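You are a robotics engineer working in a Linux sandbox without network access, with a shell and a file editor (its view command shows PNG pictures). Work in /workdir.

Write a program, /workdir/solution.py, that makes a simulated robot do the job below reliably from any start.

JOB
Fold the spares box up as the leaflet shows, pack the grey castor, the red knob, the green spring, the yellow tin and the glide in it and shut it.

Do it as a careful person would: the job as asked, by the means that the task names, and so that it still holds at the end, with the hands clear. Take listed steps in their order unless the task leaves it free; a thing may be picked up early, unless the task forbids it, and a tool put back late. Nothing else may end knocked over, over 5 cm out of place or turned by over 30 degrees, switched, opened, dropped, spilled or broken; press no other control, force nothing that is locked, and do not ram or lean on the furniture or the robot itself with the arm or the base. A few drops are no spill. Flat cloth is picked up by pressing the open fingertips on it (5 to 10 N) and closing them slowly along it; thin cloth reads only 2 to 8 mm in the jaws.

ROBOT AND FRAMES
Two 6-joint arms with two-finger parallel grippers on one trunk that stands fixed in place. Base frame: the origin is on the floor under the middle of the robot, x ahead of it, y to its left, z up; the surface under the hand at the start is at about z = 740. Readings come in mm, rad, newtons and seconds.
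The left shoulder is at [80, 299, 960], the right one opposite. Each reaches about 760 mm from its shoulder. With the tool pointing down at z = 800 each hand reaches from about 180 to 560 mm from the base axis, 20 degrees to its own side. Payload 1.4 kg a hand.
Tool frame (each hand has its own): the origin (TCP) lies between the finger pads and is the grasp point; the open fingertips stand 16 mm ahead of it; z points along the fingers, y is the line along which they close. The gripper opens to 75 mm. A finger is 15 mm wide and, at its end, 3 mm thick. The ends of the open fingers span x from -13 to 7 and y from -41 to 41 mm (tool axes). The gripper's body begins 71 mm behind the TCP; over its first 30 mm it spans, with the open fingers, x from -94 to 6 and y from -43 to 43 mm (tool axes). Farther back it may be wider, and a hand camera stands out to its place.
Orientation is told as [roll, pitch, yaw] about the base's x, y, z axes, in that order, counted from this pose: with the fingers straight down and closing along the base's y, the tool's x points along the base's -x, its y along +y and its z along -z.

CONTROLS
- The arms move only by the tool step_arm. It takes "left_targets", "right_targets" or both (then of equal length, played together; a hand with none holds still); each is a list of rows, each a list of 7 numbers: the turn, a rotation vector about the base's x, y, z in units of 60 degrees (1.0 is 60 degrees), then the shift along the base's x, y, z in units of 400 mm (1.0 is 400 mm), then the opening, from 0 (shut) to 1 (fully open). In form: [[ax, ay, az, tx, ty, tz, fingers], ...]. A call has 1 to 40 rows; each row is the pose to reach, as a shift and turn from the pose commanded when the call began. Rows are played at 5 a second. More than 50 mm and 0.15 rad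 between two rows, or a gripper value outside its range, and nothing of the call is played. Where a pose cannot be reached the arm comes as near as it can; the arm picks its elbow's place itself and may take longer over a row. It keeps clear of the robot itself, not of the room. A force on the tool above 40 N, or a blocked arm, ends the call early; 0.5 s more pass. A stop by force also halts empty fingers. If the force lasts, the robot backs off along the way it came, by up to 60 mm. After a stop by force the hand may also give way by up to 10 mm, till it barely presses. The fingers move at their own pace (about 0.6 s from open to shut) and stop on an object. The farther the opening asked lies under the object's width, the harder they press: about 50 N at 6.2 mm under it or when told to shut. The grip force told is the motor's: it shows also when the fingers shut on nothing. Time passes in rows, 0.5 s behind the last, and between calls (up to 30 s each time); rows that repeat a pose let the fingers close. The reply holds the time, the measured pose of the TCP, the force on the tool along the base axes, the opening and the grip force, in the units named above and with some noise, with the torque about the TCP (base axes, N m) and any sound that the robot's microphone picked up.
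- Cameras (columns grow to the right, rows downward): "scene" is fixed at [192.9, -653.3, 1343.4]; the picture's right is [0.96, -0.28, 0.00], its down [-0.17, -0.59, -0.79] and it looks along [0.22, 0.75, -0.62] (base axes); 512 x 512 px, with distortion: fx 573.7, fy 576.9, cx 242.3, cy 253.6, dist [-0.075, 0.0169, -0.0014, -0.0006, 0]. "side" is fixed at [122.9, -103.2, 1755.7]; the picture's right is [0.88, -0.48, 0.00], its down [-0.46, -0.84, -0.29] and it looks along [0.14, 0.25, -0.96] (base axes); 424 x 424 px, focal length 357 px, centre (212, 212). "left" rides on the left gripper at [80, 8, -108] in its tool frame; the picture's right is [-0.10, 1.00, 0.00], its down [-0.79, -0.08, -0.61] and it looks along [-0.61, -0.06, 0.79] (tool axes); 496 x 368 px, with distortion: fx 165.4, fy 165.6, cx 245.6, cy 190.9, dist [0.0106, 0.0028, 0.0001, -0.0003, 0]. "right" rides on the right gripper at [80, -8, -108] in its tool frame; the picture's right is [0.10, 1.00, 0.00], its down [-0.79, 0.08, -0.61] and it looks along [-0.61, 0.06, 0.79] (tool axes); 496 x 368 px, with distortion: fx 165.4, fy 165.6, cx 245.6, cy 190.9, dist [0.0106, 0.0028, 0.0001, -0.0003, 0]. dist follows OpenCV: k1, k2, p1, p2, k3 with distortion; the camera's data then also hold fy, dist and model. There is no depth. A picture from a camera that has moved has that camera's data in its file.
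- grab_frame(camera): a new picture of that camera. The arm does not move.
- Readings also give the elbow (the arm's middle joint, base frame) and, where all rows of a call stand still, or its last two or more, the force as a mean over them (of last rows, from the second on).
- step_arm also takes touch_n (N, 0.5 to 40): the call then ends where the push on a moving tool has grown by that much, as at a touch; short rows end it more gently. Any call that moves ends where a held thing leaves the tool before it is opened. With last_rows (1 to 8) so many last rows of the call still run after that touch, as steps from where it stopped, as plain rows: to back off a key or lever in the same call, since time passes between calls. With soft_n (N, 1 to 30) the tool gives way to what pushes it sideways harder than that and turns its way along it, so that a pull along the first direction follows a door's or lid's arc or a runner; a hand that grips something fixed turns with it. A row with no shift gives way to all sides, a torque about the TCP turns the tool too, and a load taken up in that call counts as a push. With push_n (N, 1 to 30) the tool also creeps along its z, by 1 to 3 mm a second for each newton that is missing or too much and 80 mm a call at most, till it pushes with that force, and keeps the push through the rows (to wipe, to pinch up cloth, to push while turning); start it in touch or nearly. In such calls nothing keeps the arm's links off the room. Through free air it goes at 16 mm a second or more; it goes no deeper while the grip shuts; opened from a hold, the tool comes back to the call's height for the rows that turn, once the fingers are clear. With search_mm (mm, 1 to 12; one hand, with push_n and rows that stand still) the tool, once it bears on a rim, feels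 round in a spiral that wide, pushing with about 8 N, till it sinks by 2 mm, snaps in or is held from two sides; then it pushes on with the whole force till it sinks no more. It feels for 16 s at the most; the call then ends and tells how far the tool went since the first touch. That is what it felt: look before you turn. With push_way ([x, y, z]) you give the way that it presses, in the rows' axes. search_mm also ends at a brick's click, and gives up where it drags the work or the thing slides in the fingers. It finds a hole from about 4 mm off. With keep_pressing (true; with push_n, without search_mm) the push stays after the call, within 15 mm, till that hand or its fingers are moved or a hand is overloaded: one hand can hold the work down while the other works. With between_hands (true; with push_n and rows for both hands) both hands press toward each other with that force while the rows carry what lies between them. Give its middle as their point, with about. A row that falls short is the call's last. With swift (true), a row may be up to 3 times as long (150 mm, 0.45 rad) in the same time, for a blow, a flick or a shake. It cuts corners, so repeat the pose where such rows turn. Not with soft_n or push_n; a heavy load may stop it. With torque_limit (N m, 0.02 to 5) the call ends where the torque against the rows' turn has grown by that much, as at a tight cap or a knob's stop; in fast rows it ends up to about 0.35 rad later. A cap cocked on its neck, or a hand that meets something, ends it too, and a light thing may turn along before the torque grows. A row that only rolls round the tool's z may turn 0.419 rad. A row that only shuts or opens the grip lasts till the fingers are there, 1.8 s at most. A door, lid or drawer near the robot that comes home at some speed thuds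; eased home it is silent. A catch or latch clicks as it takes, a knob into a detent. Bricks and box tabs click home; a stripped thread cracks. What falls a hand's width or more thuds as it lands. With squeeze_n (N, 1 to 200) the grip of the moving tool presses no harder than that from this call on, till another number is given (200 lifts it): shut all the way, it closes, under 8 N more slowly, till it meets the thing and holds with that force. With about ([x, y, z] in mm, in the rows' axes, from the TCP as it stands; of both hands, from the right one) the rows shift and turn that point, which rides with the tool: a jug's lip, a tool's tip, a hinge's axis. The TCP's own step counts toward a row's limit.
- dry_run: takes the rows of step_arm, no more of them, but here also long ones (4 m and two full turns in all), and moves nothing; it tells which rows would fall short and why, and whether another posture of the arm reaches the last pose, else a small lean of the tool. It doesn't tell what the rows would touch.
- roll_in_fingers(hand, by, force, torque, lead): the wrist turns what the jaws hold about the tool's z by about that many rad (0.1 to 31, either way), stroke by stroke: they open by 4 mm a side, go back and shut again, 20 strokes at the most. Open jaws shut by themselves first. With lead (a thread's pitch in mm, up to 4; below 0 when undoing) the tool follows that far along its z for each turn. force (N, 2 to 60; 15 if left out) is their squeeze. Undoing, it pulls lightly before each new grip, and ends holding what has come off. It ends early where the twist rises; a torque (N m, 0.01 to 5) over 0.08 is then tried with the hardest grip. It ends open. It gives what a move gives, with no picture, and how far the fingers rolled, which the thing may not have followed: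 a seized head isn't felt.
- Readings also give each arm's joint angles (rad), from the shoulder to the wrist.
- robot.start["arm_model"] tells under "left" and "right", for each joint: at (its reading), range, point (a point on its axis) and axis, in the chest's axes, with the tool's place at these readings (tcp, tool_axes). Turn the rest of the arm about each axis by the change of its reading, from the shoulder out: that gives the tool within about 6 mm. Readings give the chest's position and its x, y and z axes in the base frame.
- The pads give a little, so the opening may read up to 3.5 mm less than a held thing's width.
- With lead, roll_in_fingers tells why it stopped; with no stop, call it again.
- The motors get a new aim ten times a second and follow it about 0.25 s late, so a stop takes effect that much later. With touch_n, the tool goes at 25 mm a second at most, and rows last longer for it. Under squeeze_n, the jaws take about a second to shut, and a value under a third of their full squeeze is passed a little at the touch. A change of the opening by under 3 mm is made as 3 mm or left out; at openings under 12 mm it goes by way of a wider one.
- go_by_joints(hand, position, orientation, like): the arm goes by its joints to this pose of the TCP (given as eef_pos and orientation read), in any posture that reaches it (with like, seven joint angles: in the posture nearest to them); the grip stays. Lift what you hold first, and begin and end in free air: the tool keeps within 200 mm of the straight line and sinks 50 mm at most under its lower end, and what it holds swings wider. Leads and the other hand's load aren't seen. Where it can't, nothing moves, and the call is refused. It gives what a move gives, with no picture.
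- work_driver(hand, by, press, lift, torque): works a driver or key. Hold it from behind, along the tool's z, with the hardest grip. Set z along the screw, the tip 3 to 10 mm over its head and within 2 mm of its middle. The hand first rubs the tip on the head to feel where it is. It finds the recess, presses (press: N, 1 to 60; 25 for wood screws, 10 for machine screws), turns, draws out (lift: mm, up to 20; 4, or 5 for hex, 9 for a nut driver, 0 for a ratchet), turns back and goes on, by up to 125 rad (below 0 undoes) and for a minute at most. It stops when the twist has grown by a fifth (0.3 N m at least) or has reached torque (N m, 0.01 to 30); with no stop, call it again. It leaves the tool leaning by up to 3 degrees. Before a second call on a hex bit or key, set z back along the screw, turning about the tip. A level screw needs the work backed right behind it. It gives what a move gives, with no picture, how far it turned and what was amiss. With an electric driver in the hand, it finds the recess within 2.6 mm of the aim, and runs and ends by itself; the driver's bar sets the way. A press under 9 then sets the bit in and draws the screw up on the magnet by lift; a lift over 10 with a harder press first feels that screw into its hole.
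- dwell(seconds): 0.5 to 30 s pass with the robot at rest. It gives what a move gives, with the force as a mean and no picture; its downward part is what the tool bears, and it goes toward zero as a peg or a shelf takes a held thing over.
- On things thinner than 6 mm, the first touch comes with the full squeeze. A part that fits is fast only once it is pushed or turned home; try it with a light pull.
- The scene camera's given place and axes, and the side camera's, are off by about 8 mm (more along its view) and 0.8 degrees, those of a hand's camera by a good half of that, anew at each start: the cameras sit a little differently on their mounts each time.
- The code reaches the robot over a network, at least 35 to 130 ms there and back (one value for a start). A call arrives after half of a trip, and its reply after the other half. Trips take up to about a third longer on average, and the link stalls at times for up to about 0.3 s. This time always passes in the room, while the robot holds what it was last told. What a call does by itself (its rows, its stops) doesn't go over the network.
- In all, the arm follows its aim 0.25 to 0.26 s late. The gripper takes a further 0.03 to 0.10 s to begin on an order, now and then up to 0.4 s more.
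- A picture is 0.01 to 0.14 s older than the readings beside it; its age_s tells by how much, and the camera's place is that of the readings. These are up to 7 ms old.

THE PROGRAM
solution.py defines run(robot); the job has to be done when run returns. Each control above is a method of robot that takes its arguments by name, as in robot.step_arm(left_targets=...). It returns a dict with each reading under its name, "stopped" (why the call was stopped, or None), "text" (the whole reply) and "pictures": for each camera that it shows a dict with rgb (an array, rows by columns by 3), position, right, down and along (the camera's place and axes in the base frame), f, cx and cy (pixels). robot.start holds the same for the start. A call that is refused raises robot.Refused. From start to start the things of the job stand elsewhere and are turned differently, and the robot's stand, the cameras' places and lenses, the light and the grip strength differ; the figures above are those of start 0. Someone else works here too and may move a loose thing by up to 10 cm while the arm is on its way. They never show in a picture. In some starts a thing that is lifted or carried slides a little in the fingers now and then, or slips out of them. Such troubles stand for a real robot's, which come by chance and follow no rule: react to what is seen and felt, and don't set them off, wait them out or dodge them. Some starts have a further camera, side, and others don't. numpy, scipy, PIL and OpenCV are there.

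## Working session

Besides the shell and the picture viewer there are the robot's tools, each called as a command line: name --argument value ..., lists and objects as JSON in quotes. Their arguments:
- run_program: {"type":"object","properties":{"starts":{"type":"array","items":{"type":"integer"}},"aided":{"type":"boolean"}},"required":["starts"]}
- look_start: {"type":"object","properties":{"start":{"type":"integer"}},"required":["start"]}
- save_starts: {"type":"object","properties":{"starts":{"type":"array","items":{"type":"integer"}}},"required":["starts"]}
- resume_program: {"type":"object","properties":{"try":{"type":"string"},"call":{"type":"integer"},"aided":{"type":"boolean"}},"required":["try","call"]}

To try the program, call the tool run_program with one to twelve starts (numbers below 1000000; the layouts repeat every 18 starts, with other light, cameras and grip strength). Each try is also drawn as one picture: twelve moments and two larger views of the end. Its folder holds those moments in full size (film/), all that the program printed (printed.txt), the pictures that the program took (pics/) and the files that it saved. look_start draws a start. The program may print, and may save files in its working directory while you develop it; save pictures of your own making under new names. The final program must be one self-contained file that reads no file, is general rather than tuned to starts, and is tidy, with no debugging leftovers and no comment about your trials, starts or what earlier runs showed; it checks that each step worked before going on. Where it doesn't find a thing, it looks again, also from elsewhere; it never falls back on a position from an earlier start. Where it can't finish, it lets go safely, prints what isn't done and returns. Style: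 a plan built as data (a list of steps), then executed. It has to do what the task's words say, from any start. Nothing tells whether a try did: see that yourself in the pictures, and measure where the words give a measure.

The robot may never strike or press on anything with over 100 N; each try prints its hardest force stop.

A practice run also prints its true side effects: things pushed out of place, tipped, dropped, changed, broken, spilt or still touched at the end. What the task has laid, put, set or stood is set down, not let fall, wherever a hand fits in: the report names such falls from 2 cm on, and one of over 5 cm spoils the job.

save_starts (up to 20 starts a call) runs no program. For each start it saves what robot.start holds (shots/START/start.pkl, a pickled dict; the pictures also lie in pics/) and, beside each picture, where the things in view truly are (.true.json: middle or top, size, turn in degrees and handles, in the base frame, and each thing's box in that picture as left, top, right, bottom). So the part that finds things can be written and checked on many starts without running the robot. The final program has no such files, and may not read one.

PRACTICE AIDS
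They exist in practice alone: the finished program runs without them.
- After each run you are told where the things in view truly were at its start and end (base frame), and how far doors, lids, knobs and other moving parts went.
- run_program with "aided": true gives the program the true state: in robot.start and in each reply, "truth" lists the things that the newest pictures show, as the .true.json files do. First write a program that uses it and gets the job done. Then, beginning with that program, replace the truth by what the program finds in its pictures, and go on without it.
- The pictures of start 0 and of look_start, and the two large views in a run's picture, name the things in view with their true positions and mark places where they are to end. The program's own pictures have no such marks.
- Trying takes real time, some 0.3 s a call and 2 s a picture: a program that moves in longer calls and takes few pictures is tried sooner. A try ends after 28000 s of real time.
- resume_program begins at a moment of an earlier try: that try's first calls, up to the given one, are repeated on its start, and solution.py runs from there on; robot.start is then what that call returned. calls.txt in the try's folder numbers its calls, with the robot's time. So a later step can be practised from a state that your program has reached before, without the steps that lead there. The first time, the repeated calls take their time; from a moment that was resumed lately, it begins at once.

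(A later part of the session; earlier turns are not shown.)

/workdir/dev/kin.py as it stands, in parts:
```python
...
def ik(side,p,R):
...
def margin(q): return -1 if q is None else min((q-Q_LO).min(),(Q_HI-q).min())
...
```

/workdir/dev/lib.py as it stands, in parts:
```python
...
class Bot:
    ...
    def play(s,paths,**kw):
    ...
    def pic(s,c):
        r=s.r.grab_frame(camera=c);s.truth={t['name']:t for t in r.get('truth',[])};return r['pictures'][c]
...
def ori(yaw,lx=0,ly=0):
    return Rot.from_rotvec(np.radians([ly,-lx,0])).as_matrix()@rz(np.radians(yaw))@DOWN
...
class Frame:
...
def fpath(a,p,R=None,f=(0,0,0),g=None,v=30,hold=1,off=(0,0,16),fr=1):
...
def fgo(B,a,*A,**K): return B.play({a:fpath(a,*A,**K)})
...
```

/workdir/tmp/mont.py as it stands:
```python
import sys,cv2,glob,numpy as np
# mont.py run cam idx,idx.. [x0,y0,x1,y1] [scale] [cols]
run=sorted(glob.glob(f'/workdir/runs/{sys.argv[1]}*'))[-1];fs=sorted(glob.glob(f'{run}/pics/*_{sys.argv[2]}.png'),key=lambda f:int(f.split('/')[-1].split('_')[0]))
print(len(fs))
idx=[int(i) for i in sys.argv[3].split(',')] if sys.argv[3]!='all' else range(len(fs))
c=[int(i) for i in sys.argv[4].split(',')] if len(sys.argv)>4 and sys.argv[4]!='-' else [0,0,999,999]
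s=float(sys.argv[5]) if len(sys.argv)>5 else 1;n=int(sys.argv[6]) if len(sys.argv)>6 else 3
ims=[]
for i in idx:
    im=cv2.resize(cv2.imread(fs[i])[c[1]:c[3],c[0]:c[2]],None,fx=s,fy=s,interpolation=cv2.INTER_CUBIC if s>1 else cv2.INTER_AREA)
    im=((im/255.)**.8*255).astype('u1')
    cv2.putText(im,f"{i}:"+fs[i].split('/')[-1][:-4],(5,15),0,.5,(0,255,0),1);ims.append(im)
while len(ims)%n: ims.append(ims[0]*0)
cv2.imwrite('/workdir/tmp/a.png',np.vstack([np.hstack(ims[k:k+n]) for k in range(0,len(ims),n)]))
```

run_program --starts '[13]' --aided true

```text
start 13: the program ran to its end; ended at 51 s after 70 calls; force stops 0; side effects: spares pack is still touched; picture: runs/011_start13/film.png
truly, at the start (base frame, mm): spares box middle [447.0, -7.0, 741.0], turned -8.0 degrees; grey castor middle [350.0, -300.0, 760.0], turned -85.0 degrees; spares box inside top [447.0, -6.0, 743.0], turned -8.0 degrees; red knob middle [505.0, -276.0, 756.0], turned -177.0 degrees; green spring middle [330.0, -375.0, 753.0], turned -130.0 degrees; yellow tin middle [299.0, 302.0, 751.0], turned 9.0 degrees; glide middle [272.0, 389.0, 760.0], turned 79.0 degrees; spares box left back ear middle [340.0, 112.0, 741.0], turned to 0.0 degrees (shut 90.0, open 0.0); spares box inner wall middle [423.0, -168.0, 741.0], turned to -0.0 degrees (shut 90.0, open 0.0); spares box wall top middle [427.0, -139.0, 741.0], turned to -0.0 degrees (shut 90.0, open 0.0); spares box left front ear middle [310.0, -91.0, 741.0], turned to -0.0 degrees (shut 90.0, open 0.0); spares box front wall middle [432.0, -110.0, 741.0], turned to -0.0 degrees (shut 90.0, open 0.0); spares box left side middle [325.0, 11.0, 741.0], turned to 0.0 degrees (shut 90.0, open 0.0); grey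 castor wheels middle [327.0, -302.0, 760.0], turned to -0.0 degrees (shut 0.0, open 360.0); spares box left lid wing middle [366.0, 211.0, 741.0], turned to 0.0 degrees (shut 90.0, open 0.0); spares box back wall middle [462.0, 95.0, 741.0], turned to -0.0 degrees (shut 90.0, open 0.0)
truly, at the end (base frame, mm): spares box middle [447.0, -7.0, 741.0], turned -9.0 degrees; grey castor middle [350.0, -300.0, 760.0], turned -85.0 degrees; spares box inside top [447.0, -6.0, 743.0], turned -9.0 degrees; red knob middle [505.0, -276.0, 756.0], turned -177.0 degrees; green spring middle [330.0, -375.0, 753.0], turned -130.0 degrees; yellow tin middle [299.0, 302.0, 751.0], turned 9.0 degrees; glide middle [272.0, 389.0, 760.0], turned 79.0 degrees; spares box back wall middle [462.0, 95.0, 741.0], turned to 0.1 degrees (shut 90.0, open 0.0); spares box inner wall middle [423.0, -168.0, 742.0], turned to 0.7 degrees (shut 90.0, open 0.0); spares box left side middle [325.0, 11.0, 742.0], turned to 0.2 degrees (shut 90.0, open 0.0); spares box left back ear middle [341.0, 112.0, 742.0], turned to 0.1 degrees (shut 90.0, open 0.0); spares box wall top middle [427.0, -139.0, 742.0], turned to 0.6 degrees (shut 90.0, open 0.0); spares box front wall middle [432.0, -110.0, 742.0], turned to 0.1 degrees (shut 90.0, open 0.0); spares box lid middle [477.0, 192.0, 742.0], turned to -0.1 degrees (shut 90.0, open 0.0); spares box left front ear middle [310.0, -91.0, 744.0], turned to 5.5 degrees (shut 90.0, open 0.0); spares box right side middle [569.0, -26.0, 742.0], turned to 0.0 degrees (shut 90.0, open 0.0)
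truly, parts that move: spares box left back ear turns from 90 (shut) to 0 (open) degrees: 0 at the start, 0 to 0.1 on the way, 0.1 at the end; spares box inner wall turns from 90 (shut) to 0 (open) degrees: -0 at the start, -0 to 3.2 on the way, 0.7 at the end; spares box wall top turns from 90 (shut) to 0 (open) degrees: -0 at the start, -0 to 3.7 on the way, 0.6 at the end; spares box left front ear turns from 90 (shut) to 0 (open) degrees: -0 at the start, -0 to 23.9 on the way, 5.5 at the end; spares box front wall turns from 90 (shut) to 0 (open) degrees: -0 at the start, -0 to 7.1 on the way, 0.1 at the end; spares box left side turns from 90 (shut) to 0 (open) degrees: 0 at the start, 0 to 0.3 on the way, 0.2 at the end; grey castor wheels turns from 0 (shut) to 360 (open) degrees: -0 at the start, -0 to -0 on the way, -0 at the end; spares box left lid wing turns from 90 (shut) to 0 (open) degrees: 0 at the start, 0 to 0 on the way, 0 at the end
```

```bash
cd /workdir; cat runs/011*/out.txt
```

```text
hold [-43.7  42.1   2.3] [-1.1 -0.5 24.2]
down 8 5 [-119.5 -141.9    0.4] [-0.8 -1.2  5.9]
[-120.4 -133.8    0.8] [-1.9 -4.1  2.3] (447.0, -8.0, 741.0, -8.0, 0, {})
0 [-119.8 -129.6    1.5] [-0.4 -4.6  1. ] [ 0.2  4.3 -1. ] (741.0, -8.0, 0, {})
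2 [-119.4 -129.8    4.5] [ 1.2 -2.  -2.9] [0.2 4.4 1.5] (741.0, -8.0, 0, {'left front ear': 2.6})
4 [-119.4 -129.4    6.8] [-0.2 -3.3 -2.8] [0.2 4.4 1.5] (741.0, -8.0, 0, {'left front ear': 5.0})
6 [-119.7 -129.4    8.7] [ 1.1 -1.8 -2.2] [0.1 4.4 1.6] (741.0, -8.0, 0, {'left front ear': 6.9})
9 [-119.3 -129.2   10.9] [ 1.3 -2.7 -2.6] [-0.1  4.   2.7] (741.0, -8.0, 0, {'left front ear': 9.1})
12 [-119.3 -128.8   13.8] [-0.2 -2.3 -2.9] [-0.2  3.9  2.5] (741.0, -9.0, 0, {'left front ear': 11.5})
16 [-119.6 -127.9   17.6] [ 0.1 -1.8 -2.5] [-0.1  3.9  2.2] (741.0, -9.0, 0, {'left front ear': 15.2})
20 [-119.4 -126.8   21.3] [-0.2 -3.1 -2.4] [-0.5  3.6  2.6] (741.0, -9.0, 0, {'left front ear': 18.8})
25 [-119.6 -125.2   26. ] [-3.  -4.5 -1.4] [-0.2  3.8  1.3] (741.0, -9.0, 0, {'left front ear': 23.9})
30 [-118.3 -115.9   30.6] [-2.9 -2.  -1.4] [-0.2  1.6  2.3] (741.0, -9.0, 0, {'left front ear': 5.5})
36 [-117.2 -109.7   34.5] [-0.8 -1.2 -1.2] [-1.   0.2  4.7] (741.0, -9.0, 0, {'left front ear': 5.5})
released (447.0, -7.0, 741.0, -9.0, 0, {'left front ear': 5.5})
down 8 5 [  -0.2 -200.4   -0.5] [-0.9 -0.8  3.7]
[  -2.4 -189.2   -0.2] [-1.5 -2.1  2.2] (447.0, -8.0, 741.0, -9.0, 0, {'left front ear': 5.5})
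0 [  -2.6 -184.9    0.3] [ 1.1 -4.3 -0.1] [ 0.   4.4 -0.8] (741.0, -9.0, 0, {'left front ear': 5.5})
2 [  -2.1 -184.9    3.9] [ 3.6 -2.2 -3.4] [0.1 4.4 1.8] (741.0, -9.0, 0, {'front wall': 1.6, 'left front ear': 5.5})
4 [  -2.4 -185.     5.4] [ 0.7 -3.  -1.9] [-0.1  4.3  2.7] (741.0, -9.0, 0, {'wall top': 0.5, 'front wall': 2.1, 'left front ear': 5.5})
6 [  -2.3 -184.7    8.5] [ 1.7 -2.6 -1.8] [-0.2  4.3  2.7] (741.0, -9.0, 0, {'inner wall': 0.9, 'wall top': 1.2, 'front wall': 3.1, 'left front ear': 5.5})
9 [  -2.3 -184.3   12.5] [-1.4 -4.6 -2.4] [-0.3  4.4  2.4] (741.0, -9.0, 0, {'inner wall': 1.7, 'wall top': 2.1, 'front wall': 4.4, 'left front ear': 5.5})
12 [  -2.2 -183.7   16.4] [ 2.2 -2.5 -2.5] [-0.5  4.3  2.9] (741.0, -9.0, 0, {'inner wall': 2.4, 'wall top': 2.9, 'front wall': 5.5, 'left front ear': 5.5})
16 [  -2.4 -183.2   20.8] [ 0.9 -3.5 -2.8] [-0.8  4.   3.6] (741.0, -9.0, 0, {'inner wall': 3.2, 'wall top': 3.7, 'front wall': 7.1, 'left front ear': 5.5})
20 [  -5.5 -173.9   25.7] [-0.4 -0.8 -2.2] [-0.3  1.4  4.9] (741.0, -9.0, 0, {'wall top': 0.6, 'inner wall': 0.7, 'left front ear': 5.5})
released (447.0, -7.0, 741.0, -9.0, 0, {'inner wall': 0.7, 'wall top': 0.6, 'left front ear': 5.5})
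```

```bash
cd /workdir; cat > solution.py <<'E'
import sys; sys.path.insert(0,'/workdir/dev')
from lib import *
def run(robot):
    B=Bot(robot);L,R=B.L,B.R
    b=[t for t in robot.start['truth'] if t['name']=='spares box'][0]
    F=Frame(b['centre'][0],b['centre'][1],b['yaw'])
    rng=np.random.default_rng(int(b['centre'][0]));D=[]
    def park(a):
        fgo(B,a,np.r_[a.dp[:2],900] if hasattr(a,'dp') else a.ap,v=40);fgo(B,a,[330,a.side*420,930],ori(0),g=1,v=40)
    park(L);park(R)
    D.append(('scene',B.pic('scene'),None,None,None,None))
    for a in (L,R):
        for k in range(22):
            while 1:
                tip=np.array([rng.uniform(-150,90),rng.uniform(-40,270) if a is L else rng.uniform(-170,100),rng.uniform(20,110)])
                p0=F.o+F.M@tip;az=np.degrees(np.arctan2(p0[1]-300*a.side,p0[0]-60));t=rng.uniform(0,28)
                Rr=ori(az+rng.uniform(-70,70),t*np.cos(np.radians(az))+rng.normal(0,8),t*np.sin(np.radians(az))+rng.normal(0,8));p=p0-Rr@[0,0,16]
                pts=p+np.array([[0,45,16],[0,-45,16],[100,0,-90],[-94,60,-71],[-94,-60,-71]])@Rr.T
                if pts[:2,2].min()<752 or pts[2:,2].min()<795 or pts[:,0].min()<190 or pts[:,0].max()>F.o[0]+150 or p[0]<260: continue
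                if min(margin(ik(a.side,a.dp+(p-a.dp)*u,Rot.from_rotvec(Rot.from_matrix(Rr@a.dR.T).as_rotvec()*u).as_matrix()@a.dR)) for u in np.linspace(.1,1,10))>.08: break
            g=rng.choice([0,1.,1.,.5])
            path=fpath(a,(a.dp+p)/2*[1,1,0]+[0,0,max(830,p[2])],Rot.from_rotvec(Rot.from_matrix(Rr@a.dR.T).as_rotvec()*.5).as_matrix()@a.dR,g=g,v=35,hold=0)+fpath(a,p,Rr,g=g,v=25,hold=2)
            B.play({a:path})
            D.append((a.name,B.pic(a.name),a.q.copy(),(a.p.copy(),a.R.copy(),a.w),(a.ap,a.aR),(p,Rr,a.ff)))
        park(a)
    pickle.dump((b,D),open('cal.pkl','wb'))
    if b['centre'][0]==447:
        fgo(B,L,[400,60,950],ori(0),g=1)
        for Rr,g in ((ori(90,0,80),0),(ori(90,0,80),.25),(ori(0,0,80),0)):
            fgo(B,R,[330,-40,990],Rr,g=g);fgo(B,R,[330,55,995],hold=3);B.pic('left');fgo(B,R,[330,-40,990])
E
```

```text
(no output)
```

run_program --starts '[13,3]' --aided true

```text
start 13: the program ran to its end; ended at 170 s after 110 calls; force stops 0; side effects: none; picture: runs/012_start13/film.png
truly, at the start (base frame, mm): spares box middle [447.0, -7.0, 741.0], turned -8.0 degrees; grey castor middle [350.0, -300.0, 760.0], turned -85.0 degrees; spares box inside top [447.0, -6.0, 743.0], turned -8.0 degrees; red knob middle [505.0, -276.0, 756.0], turned -177.0 degrees; green spring middle [330.0, -375.0, 753.0], turned -130.0 degrees; yellow tin middle [299.0, 302.0, 751.0], turned 9.0 degrees; glide middle [272.0, 389.0, 760.0], turned 79.0 degrees; spares box left back ear middle [340.0, 112.0, 741.0], turned to 0.0 degrees (shut 90.0, open 0.0); spares box inner wall middle [423.0, -168.0, 741.0], turned to -0.0 degrees (shut 90.0, open 0.0); spares box wall top middle [427.0, -139.0, 741.0],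 turned to -0.0 degrees (shut 90.0, open 0.0); spares box left front ear middle [310.0, -91.0, 741.0], turned to -0.0 degrees (shut 90.0, open 0.0); spares box front wall middle [432.0, -110.0, 741.0], turned to -0.0 degrees (shut 90.0, open 0.0); spares box left side middle [325.0, 11.0, 741.0], turned to 0.0 degrees (shut 90.0, open 0.0); grey castor wheels middle [327.0, -302.0, 760.0], turned to -0.0 degrees (shut 0.0, open 360.0); spares box left lid wing middle [366.0, 211.0, 741.0], turned to 0.0 degrees (shut 90.0, open 0.0); spares box back wall middle [462.0, 95.0, 741.0], turned to -0.0 degrees (shut 90.0, open 0.0)
truly, at the end (base frame, mm): spares box middle [447.0, -7.0, 741.0], turned -8.0 degrees; grey castor middle [350.0, -300.0, 760.0], turned -85.0 degrees; spares box inside top [447.0, -6.0, 743.0], turned -8.0 degrees; red knob middle [505.0, -276.0, 756.0], turned -177.0 degrees; green spring middle [330.0, -375.0, 753.0], turned -130.0 degrees; yellow tin middle [299.0, 302.0, 751.0], turned 9.0 degrees; glide middle [272.0, 389.0, 760.0], turned 79.0 degrees; spares box back wall middle [462.0, 95.0, 741.0], turned to -0.0 degrees (shut 90.0, open 0.0); spares box left back ear middle [340.0, 112.0, 741.0], turned to 0.0 degrees (shut 90.0, open 0.0); spares box left side middle [325.0, 11.0, 741.0], turned to 0.0 degrees (shut 90.0, open 0.0); spares box lid middle [477.0, 192.0, 741.0], turned to 0.0 degrees (shut 90.0, open 0.0); spares box left lid wing middle [366.0, 211.0, 741.0], turned to 0.0 degrees (shut 90.0, open 0.0); spares box left front ear middle [310.0, -91.0, 741.0], turned to -0.0 degrees (shut 90.0, open 0.0); spares box front wall middle [432.0, -110.0, 741.0], turned to -0.0 degrees (shut 90.0, open 0.0); spares box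 right back ear middle [584.0, 76.0, 741.0], turned to 0.0 degrees (shut 90.0, open 0.0); spares box right side middle [569.0, -26.0, 741.0], turned to 0.0 degrees (shut 90.0, open 0.0)
truly, parts that move: spares box left back ear turns from 90 (shut) to 0 (open) degrees: 0 at the start, 0 to 0 on the way, 0 at the end; spares box inner wall turns from 90 (shut) to 0 (open) degrees: -0 at the start, -0 to -0 on the way, -0 at the end; spares box wall top turns from 90 (shut) to 0 (open) degrees: -0 at the start, -0 to -0 on the way, -0 at the end; spares box left front ear turns from 90 (shut) to 0 (open) degrees: -0 at the start, -0 to -0 on the way, -0 at the end; spares box front wall turns from 90 (shut) to 0 (open) degrees: -0 at the start, -0 to -0 on the way, -0 at the end; spares box left side turns from 90 (shut) to 0 (open) degrees: 0 at the start, 0 to 0 on the way, 0 at the end; grey castor wheels turns from 0 (shut) to 360 (open) degrees: -0 at the start, -0 to -0 on the way, -0 at the end; spares box left lid wing turns from 90 (shut) to 0 (open) degrees: 0 at the start, 0 to 0 on the way, 0 at the end

start 3: the program ran to its end; ended at 141 s after 97 calls; force stops 0; side effects: none; picture: runs/012_start3/film.png
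truly, at the start (base frame, mm): spares box middle [379.0, -30.0, 741.0], turned -9.0 degrees; grey castor middle [250.0, -300.0, 760.0], turned -85.0 degrees; spares box inside top [379.0, -29.0, 743.0], turned -9.0 degrees; red knob middle [244.0, -422.0, 756.0], turned 60.0 degrees; green spring middle [480.0, -285.0, 753.0], turned -114.0 degrees; yellow tin middle [268.0, 298.0, 751.0], turned 123.0 degrees; glide middle [410.0, 393.0, 760.0], turned 107.0 degrees; spares box left back ear middle [273.0, 90.0, 741.0], turned to 0.0 degrees (shut 90.0, open 0.0); spares box left side middle [257.0, -11.0, 741.0], turned to 0.0 degrees (shut 90.0, open 0.0); spares box inner wall middle [353.0, -191.0, 741.0], turned to -0.0 degrees (shut 90.0, open 0.0); grey castor wheels middle [227.0, -302.0, 760.0], turned to -0.0 degrees (shut 0.0, open 360.0); spares box wall top middle [358.0, -162.0, 741.0], turned to -0.0 degrees (shut 90.0, open 0.0); spares box front wall middle [362.0, -132.0, 741.0], turned to -0.0 degrees (shut 90.0, open 0.0); spares box back wall middle [395.0, 72.0, 741.0], turned to -0.0 degrees (shut 90.0, open 0.0); spares box left front ear middle [241.0, -113.0, 741.0], turned to -0.0 degrees (shut 90.0, open 0.0); spares box left lid wing middle [300.0, 189.0, 741.0], turned to 0.0 degrees (shut 90.0, open 0.0)
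truly, at the end (base frame, mm): spares box middle [379.0, -30.0, 741.0], turned -9.0 degrees; grey castor middle [250.0, -300.0, 760.0], turned -85.0 degrees; spares box inside top [379.0, -29.0, 743.0], turned -9.0 degrees; red knob middle [244.0, -422.0, 756.0], turned 60.0 degrees; green spring middle [480.0, -285.0, 753.0], turned -114.0 degrees; yellow tin middle [268.0, 298.0, 751.0], turned 123.0 degrees; glide middle [410.0, 393.0, 760.0], turned 107.0 degrees; grey castor wheels middle [227.0, -302.0, 760.0], turned to -0.0 degrees (shut 0.0, open 360.0); spares box lid flap middle [424.0, 261.0, 741.0], turned to 0.0 degrees (shut 90.0, open 0.0); spares box inner wall middle [353.0, -191.0, 741.0], turned to -0.0 degrees (shut 90.0, open 0.0); spares box left lid wing middle [300.0, 189.0, 741.0], turned to 0.0 degrees (shut 90.0, open 0.0); spares box wall top middle [358.0, -162.0, 741.0], turned to -0.0 degrees (shut 90.0, open 0.0); spares box lid middle [410.0, 168.0, 741.0], turned to 0.0 degrees (shut 90.0, open 0.0); spares box front wall middle [362.0, -132.0, 741.0], turned to -0.0 degrees (shut 90.0, open 0.0); spares box right front ear middle [484.0, -151.0, 741.0], turned to -0.0 degrees (shut 90.0, open 0.0); spares box left front ear middle [241.0, -113.0, 741.0], turned to -0.0 degrees (shut 90.0, open 0.0)
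truly, parts that move: spares box left back ear turns from 90 (shut) to 0 (open) degrees: 0 at the start, 0 to 0 on the way, 0 at the end; spares box left side turns from 90 (shut) to 0 (open) degrees: 0 at the start, 0 to 0 on the way, 0 at the end; spares box inner wall turns from 90 (shut) to 0 (open) degrees: -0 at the start, -0 to -0 on the way, -0 at the end; grey castor wheels turns from 0 (shut) to 360 (open) degrees: -0 at the start, -0 to -0 on the way, -0 at the end; spares box wall top turns from 90 (shut) to 0 (open) degrees: -0 at the start, -0 to -0 on the way, -0 at the end; spares box front wall turns from 90 (shut) to 0 (open) degrees: -0 at the start, -0 to -0 on the way, -0 at the end; spares box back wall turns from 90 (shut) to 0 (open) degrees: -0 at the start, -0 to -0 on the way, -0 at the end; spares box left front ear turns from 90 (shut) to 0 (open) degrees: -0 at the start, -0 to -0 on the way, -0 at the end
```

```bash
cd /workdir; ls -l --time-style=full-iso runs/01[23]*/{solution.py,cal.pkl}; python3 tmp/mont.py 012 left 23,24,25 100,0,400,200 2
```

```text
-rw-r--r-- 1 agent agent 24930204 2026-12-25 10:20:02.725437527 +0000 runs/012_start13/cal.pkl
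-rw-r--r-- 1 agent agent     2034 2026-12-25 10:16:30.532779465 +0000 runs/012_start13/solution.py
-rw-r--r-- 1 agent agent 24930204 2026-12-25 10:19:52.745437162 +0000 runs/012_start3/cal.pkl
-rw-r--r-- 1 agent agent     2034 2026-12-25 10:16:25.533698653 +0000 runs/012_start3/solution.py
23Traceback (most recent call last):
  File "/workdir/tmp/mont.py", line 10, in <module>
    im=cv2.resize(cv2.imread(fs[i])[c[1]:c[3],c[0]:c[2]],None,fx=s,fy=s,interpolation=cv2.INTER_CUBIC if s>1 else cv2.INTER_AREA)
                             ~~^^^
IndexError: list index out of range
```

```bash
cd /workdir && ls && ls dev tmp runs && cat dev/lib.py && cat dev/kin.py
```

```text
dev
pics
runs
shots
solution.py
start0
tmp
dev:
__pycache__
exp1.py
kin.py
lib.py

runs:
002_start0
003_start0
004_start0
005_start3
006_start6
007_start13
008_start13
009_start13
010_start13
011_start13
012_start13
012_start3

tmp:
a.png
an.py
geo.py
kin0.py
leaf.png
leaf.py
m0.png
m1.png
m2.png
mont.py
rect.py
top.py
truth.py
from kin import *
import pickle,time
class Arm:
    def __init__(s,name,r):
        s.name=name;s.side=1 if name=='left' else -1;s.read(r);s.ap=s.p.copy();s.aR=s.R.copy();s.g=1.
    def read(s,r):
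        n=s.name
        s.p=np.array(r[n+'_eef_pos'],float);s.R=Rot.from_euler('xyz',r[n+'_orientation']).as_matrix()@DOWN
        s.q=np.delete(np.array(r[n+'_joint angles'],float),2);s.f=np.array(r.get(n+'_mean force',r[n+'_force']));s.w=r[n+'_width']
class Bot:
    def __init__(s,robot):
        s.r=robot;s.L=Arm('left',robot.start);s.R=Arm('right',robot.start);s.log=[];s.last=robot.start
    def play(s,paths,**kw):
        n=max(len(v) for v in paths.values())
        for k in range(0,n,40):
            args={};ends={}
            for a,path in paths.items():
                seg=[path[min(i,len(path)-1)] for i in range(k,min(n,k+40))]
                args[a.name+'_targets']=[[*(Rot.from_matrix(R@a.aR.T).as_rotvec()/(np.pi/3)),*((p-a.ap)/400),float(g)] for p,R,g in seg]
                ends[a]=seg[-1]
            r=s.r.step_arm(**args,**kw);s.last=r
            for a,(p,R,g) in ends.items(): a.ap,a.aR,a.g=np.array(p),R,g
            for a in (s.L,s.R): a.read(r)
            extra=[l for l in r['text'].split('\n') if not any(l.startswith(x) for x in ('time_s','left_','right_','chest','left joints allow','right joints allow'))]
            if extra or r['stopped']: print('   !!',r['stopped'],extra)
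            s.log.append({a.name:(a.ap.copy(),a.aR.copy(),a.p.copy(),a.R.copy(),a.q.copy(),a.f.copy(),r[a.name+'_ft_torque']) for a in (s.L,s.R)});pickle.dump(s.log,open('log.pkl','wb'))
            if r['stopped']: break
        return r
    def line(s,a,p,R=None,g=None,v=30,hold=1,start=None):
        p0,R0=start or (a.ap,a.aR)
        R=R0 if R is None else R;g=a.g if g is None else g;p=np.array(p,float)
        rv=Rot.from_matrix(R@R0.T).as_rotvec();d=p-p0
        n=int(max(np.linalg.norm(d)/v,np.linalg.norm(rv)/.13))+1
        path=[(p0+d*k/n,Rot.from_rotvec(rv*k/n).as_matrix()@R0,g) for k in range(1,n+1)]
        m=min(margin(ik(a.side,p,R)) for p,R,g in path)
        if m<0: print('   !! margin',a.name,m,p)
        return path+[path[-1]]*hold
    def go(s,a,p,R=None,g=None,v=30,hold=1,**kw):
        return s.play({a:s.line(a,p,R,g,v,hold)},**kw)
    def pic(s,c):
        r=s.r.grab_frame(camera=c);s.truth={t['name']:t for t in r.get('truth',[])};return r['pictures'][c]
    def angles(s,*cams):
        T={}
        for c in cams: s.pic(c);T.update(s.truth)
        b=T.get('spares box',{})
        return (*b.get('centre',[]),b.get('yaw'),b.get('tilt'),{k[11:]:t['now'] for k,t in T.items() if k.startswith('spares') and 'now' in t and abs(t['now'])>=.4})
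    def touch(s,a,p,R,depth=12,g=None):
        """p: expected TCP at contact"""
        s.go(a,p+[0,0,25],R,g);s.go(a,p+[0,0,8],v=10)
        for k in range(2):
            e=p-a.p;e[2]=0;s.go(a,a.ap+e-[0,0,2],hold=0)
        s.go(a,np.r_[a.ap[:2],p[2]-depth],v=4)
        return a.p.copy()
def ori(yaw,lx=0,ly=0):
    return Rot.from_rotvec(np.radians([ly,-lx,0])).as_matrix()@rz(np.radians(yaw))@DOWN
def land(B,a,p,R,g,press=2):
    B.go(a,p+[0,0,25],R,g);B.go(a,p+[0,0,7],v=8)
    for k in range(2):
        e=p-a.p;e[2]=0;B.go(a,a.ap+e-[0,0,1.5],hold=0)
    for k in range(12):
        z=a.p[2];B.go(a,a.ap-[0,0,3],hold=0)
        if z-a.p[2]<.8 and k>0: break
    return a.p.copy()
class Frame:
    def __init__(s,x,y,a): s.o=np.array([x,y,740.]);s.M=rz(np.radians(a))
    def tcp(s,tip,R,off=(0,0,16)): return s.o+s.M@tip-s.M@R@np.array(off)
    def tip(s,a,off=(0,0,16)): return s.M.T@(a.p+a.R@np.array(off)-s.o)
KP=np.array([75,72,75,21,18,15.]);FR=np.array([4,9,6,5,6,6.])*1e-3
def aimfor(a,p,R,f,ff,off=(0,0,16)):
    q=ik(a.side,p,R)
    return fk(a.side,q+jac(a.side,q,np.array(off,float))[:3].T@np.array(f,float)/KP+ff)
def fpath(a,p,R=None,f=(0,0,0),g=None,v=30,hold=1,off=(0,0,16),fr=1):
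    if not hasattr(a,'dp'): a.dp,a.dR,a.df,a.ff=a.ap,a.aR,np.zeros(3),np.zeros(6)
    R=a.dR if R is None else R;g=a.g if g is None else g;p=np.array(p,float);f=np.array(f,float)
    rv=Rot.from_matrix(R@a.dR.T).as_rotvec();d=p-a.dp
    n=int(max(np.linalg.norm(d)/v,np.linalg.norm(rv)/.11,np.linalg.norm(f-a.df)/5))+1
    q0=ik(a.side,a.dp,a.dR);out=[]
    if getattr(a,'tail',None) is None: a.tail=(a.ap,a.aR)
    for k in range(1,n+1):
        pk=a.dp+d*k/n;Rk=Rot.from_rotvec(rv*k/n).as_matrix()@a.dR;q=ik(a.side,pk,Rk)
        a.ff=np.clip(a.ff+(q-q0)*3,-FR,FR);q0=q
        out.append((*aimfor(a,pk,Rk,a.df+(f-a.df)*k/n,a.ff*fr,off),g))
    a.dp,a.dR,a.df=p,R,f
    res=[]
    for p1,R1,g1 in out:
        p0,R0=a.tail;rv=Rot.from_matrix(R1@R0.T).as_rotvec();m=int(max(np.linalg.norm(p1-p0)/48,np.linalg.norm(rv)/.145))+1
        res+=[(p0+(p1-p0)*k/m,Rot.from_rotvec(rv*k/m).as_matrix()@R0,g1) for k in range(1,m+1)];a.tail=(p1,R1)
    out=res
    return out+[out[-1]]*hold
def fgo(B,a,*A,**K): return B.play({a:fpath(a,*A,**K)})
def fland(B,a,p,R,g,off=(0,0,16)):
    fgo(B,a,p+[0,0,30],R,g=g);fgo(B,a,p+[0,0,8],v=8)
    e=p-a.p;e[2]=0;p=p+e*.7
    for k in range(12):
        z=a.p[2];fgo(B,a,np.r_[p[:2],a.dp[2]-3],hold=0)
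        if z-a.p[2]<1 and k>0: break
    a.dp=a.p.copy()
    return a.p.copy()

def lagf(a,off=(0,0,16)):
    qa=ik(a.side,a.ap,a.aR);J=jac(a.side,a.q,np.array(off,float))[:3]
    W=1/(KP*FR+.05)
    return np.linalg.lstsq(J.T*W[:,None],KP*(qa-a.q)*W,rcond=None)[0]
import numpy as np
from scipy.spatial.transform import Rotation as Rot
np.set_printoptions(precision=1,suppress=True,linewidth=200)
DOWN=np.diag([-1.,1.,-1.])
MIRROR=np.diag([1.,-1.,1.])
Q_LO=np.array([-2.583,-1.536,0.035,-1.536,0.035,-2.059])
Q_HI=np.array([3.019,2.059,3.054,1.536,3.107,2.059])
def rx(a): c,s=np.cos(a),np.sin(a); return np.array([[1,0,0],[0,c,-s],[0,s,c]])
def ry(a): c,s=np.cos(a),np.sin(a); return np.array([[c,0,s],[0,1,0],[-s,0,c]])
def rz(a): c,s=np.cos(a),np.sin(a); return np.array([[c,-s,0],[s,c,0],[0,0,1]])
def fk(side,q):
    H=np.pi/2
    A=rz(q[0]);p=np.array([60.,-300,960])+A@[20,0,0]
    A=A@ry(q[1]);p=p+A@[0,0,264]
    A=A@ry(q[2]-H);p=p+A@[245,0,60]
    A=A@ry(q[3]-H);p=p+A@[0,0,-74]
    A=A@rx(H-q[4])@rz(-q[5]);p=p+A@[-44,0,-166.3]
    R=A@DOWN
    return (MIRROR@p,MIRROR@R@MIRROR) if side>0 else (p,R)
def ik(side,p,R):
    if side>0: p,R=MIRROR@p,MIRROR@R@MIRROR
    M=R@DOWN;W=p+M@[44,0,166.3]-[60,-300,960]
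    q1=np.arctan2(W[1],W[0]);N=rz(-q1)@M
    phi=np.arctan2(N[0,2],N[2,2]);psi=np.arcsin(np.clip(N[1,2],-1,1));q6=-np.arctan2(N[1,0],N[1,1])
    r=np.hypot(W[0],W[1])-20+74*np.sin(phi);z=W[2]+74*np.cos(phi)
    L1,L2=264.,np.hypot(245,60);d=np.hypot(r,z)
    c=(d*d-L1*L1-L2*L2)/(2*L1*L2)
    if abs(c)>1: return None
    b=np.arccos(c);q2=np.arctan2(r,z)-np.arctan2(L2*np.sin(b),L1+L2*np.cos(b))
    q3=b+np.arctan2(60,245)
    return np.array([q1,q2,q3,phi-q2-q3+np.pi,psi+np.pi/2,q6])
def margin(q): return -1 if q is None else min((q-Q_LO).min(),(Q_HI-q).min())
def rpy(r,p,y): return Rot.from_euler('xyz',[r,p,y],degrees=True).as_matrix()@DOWN
def jac(side,q,off=np.zeros(3)):
    p,R=fk(side,q);J=np.zeros((6,6))
    for j in range(6):
        d=np.zeros(6);d[j]=1e-5;p2,R2=fk(side,q+d)
        J[:3,j]=(p2+R2@off-p-R@off)/1e-2;J[3:,j]=Rot.from_matrix(R2@R.T).as_rotvec()/1e-5
    return J
```

View /workdir/start0/pics/000_scene.png

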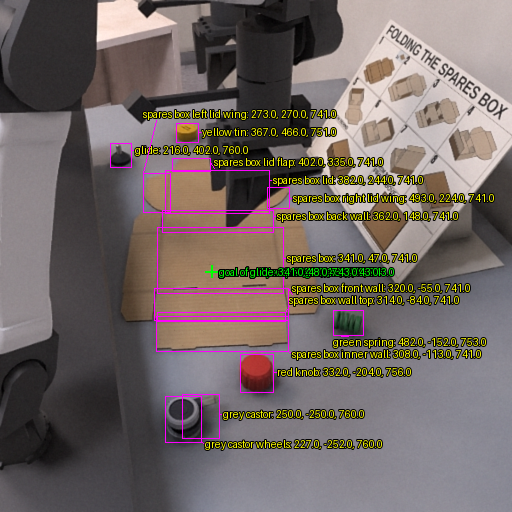

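```bash
cd /workdir && python3 tmp/mont.py 012_start13 left 23,24,25 130,20,380,220 2.5 2; cat solution.py | head -70; cat dev/exp1.py | head -60
```

```text
26
import sys; sys.path.insert(0,'/workdir/dev')
from lib import *
def run(robot):
    B=Bot(robot);L,R=B.L,B.R
    b=[t for t in robot.start['truth'] if t['name']=='spares box'][0]
    F=Frame(b['centre'][0],b['centre'][1],b['yaw'])
    rng=np.random.default_rng(int(b['centre'][0]));D=[]
    def park(a):
        fgo(B,a,np.r_[a.dp[:2],900] if hasattr(a,'dp') else a.ap,v=40);fgo(B,a,[330,a.side*420,930],ori(0),g=1,v=40)
    park(L);park(R)
    D.append(('scene',B.pic('scene'),None,None,None,None))
    for a in (L,R):
        for k in range(22):
            while 1:
                tip=np.array([rng.uniform(-150,90),rng.uniform(-40,270) if a is L else rng.uniform(-170,100),rng.uniform(20,110)])
                p0=F.o+F.M@tip;az=np.degrees(np.arctan2(p0[1]-300*a.side,p0[0]-60));t=rng.uniform(0,28)
                Rr=ori(az+rng.uniform(-70,70),t*np.cos(np.radians(az))+rng.normal(0,8),t*np.sin(np.radians(az))+rng.normal(0,8));p=p0-Rr@[0,0,16]
                pts=p+np.array([[0,45,16],[0,-45,16],[100,0,-90],[-94,60,-71],[-94,-60,-71]])@Rr.T
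                if pts[:2,2].min()<752 or pts[2:,2].min()<795 or pts[:,0].min()<190 or pts[:,0].max()>F.o[0]+150 or p[0]<260: continue
                if min(margin(ik(a.side,a.dp+(p-a.dp)*u,Rot.from_rotvec(Rot.from_matrix(Rr@a.dR.T).as_rotvec()*u).as_matrix()@a.dR)) for u in np.linspace(.1,1,10))>.08: break
            g=rng.choice([0,1.,1.,.5])
            path=fpath(a,(a.dp+p)/2*[1,1,0]+[0,0,max(830,p[2])],Rot.from_rotvec(Rot.from_matrix(Rr@a.dR.T).as_rotvec()*.5).as_matrix()@a.dR,g=g,v=35,hold=0)+fpath(a,p,Rr,g=g,v=25,hold=2)
            B.play({a:path})
            D.append((a.name,B.pic(a.name),a.q.copy(),(a.p.copy(),a.R.copy(),a.w),(a.ap,a.aR),(p,Rr,a.ff)))
        park(a)
    pickle.dump((b,D),open('cal.pkl','wb'))
    if b['centre'][0]==447:
        fgo(B,L,[400,60,950],ori(0),g=1)
        for Rr,g in ((ori(90,0,80),0),(ori(90,0,80),.25),(ori(0,0,80),0)):
            fgo(B,R,[330,-40,990],Rr,g=g);fgo(B,R,[330,55,995],hold=3);B.pic('left');fgo(B,R,[330,-40,990])
import sys; sys.path.insert(0,'/workdir/dev')
from lib import *
def run(robot):
    B=Bot(robot);L,R=B.L,B.R
    F=Frame(379,-30,-9)
    def ok(a,p,Rr,g):
        r=robot.dry_run(**{a.name+'_targets':[[*(Rot.from_matrix(Rr@a.aR.T).as_rotvec()/(np.pi/3)),*((np.array(p)-a.ap)/400),g]]})
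        return r['text']
    for yaw,lx,z,g in ((-90,0,756,0),(-90,0,756,1),(-90,20,756,0),(-60,0,756,0),(0,0,756,0),(0,0,790,0),(0,0,700,0),(-90,0,800,0)):
        lo,hi=100,330;t=''
        for k in range(6):
            m=(lo+hi)/2;tt=ok(L,[m,30,z],ori(yaw,lx),g)
            if 'every' in tt: hi=m
            else: lo=m;t=tt
        print(yaw,lx,z,g,hi,t[20:90])
    B.go(L,[300,300,900],ori(-40),0)
    o=ori(60,10,20);B.go(R,F.tcp([30,-50,80],o),F.M@o,0)
    B.touch(R,F.tcp([30,-50,3],o),F.M@o,20);print('hold',F.tip(R),R.f)
    o=ori(-90,20,-15);Rw=F.M@o
    B.go(L,F.tcp([-162,30,80],o),Rw,0)
    B.touch(L,F.tcp([-162,30,0],o),Rw,7);t=F.tip(L);print('down',t,L.f);B.pic('left')
    z=t[2]
    for x,h in [(-152,-6),(-144,-6),(-136,-6),(-132,0),(-130,6),(-128,12),(-126,20),(-120,30),(-110,40),(-95,42)]:
        B.go(L,F.tcp([x,30,z+h],o),v=5);print(x,h,F.tip(L),F.M.T@L.f,B.angles('left'))
    for x,h in [(-80,40),(-65,30),(-58,20)]:
        B.go(L,F.tcp([x,30,z+h],o),v=5);print(x,h,F.tip(L),F.M.T@L.f,B.angles('left'))
        B.go(L,F.tcp([x-30,30,z+h+20],o),v=10);B.go(L,F.tcp([-135,30,z+45],o),v=10);print('  back',B.angles('left','scene'))
        B.go(L,F.tcp([-95,30,z+42],o),v=10)
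```

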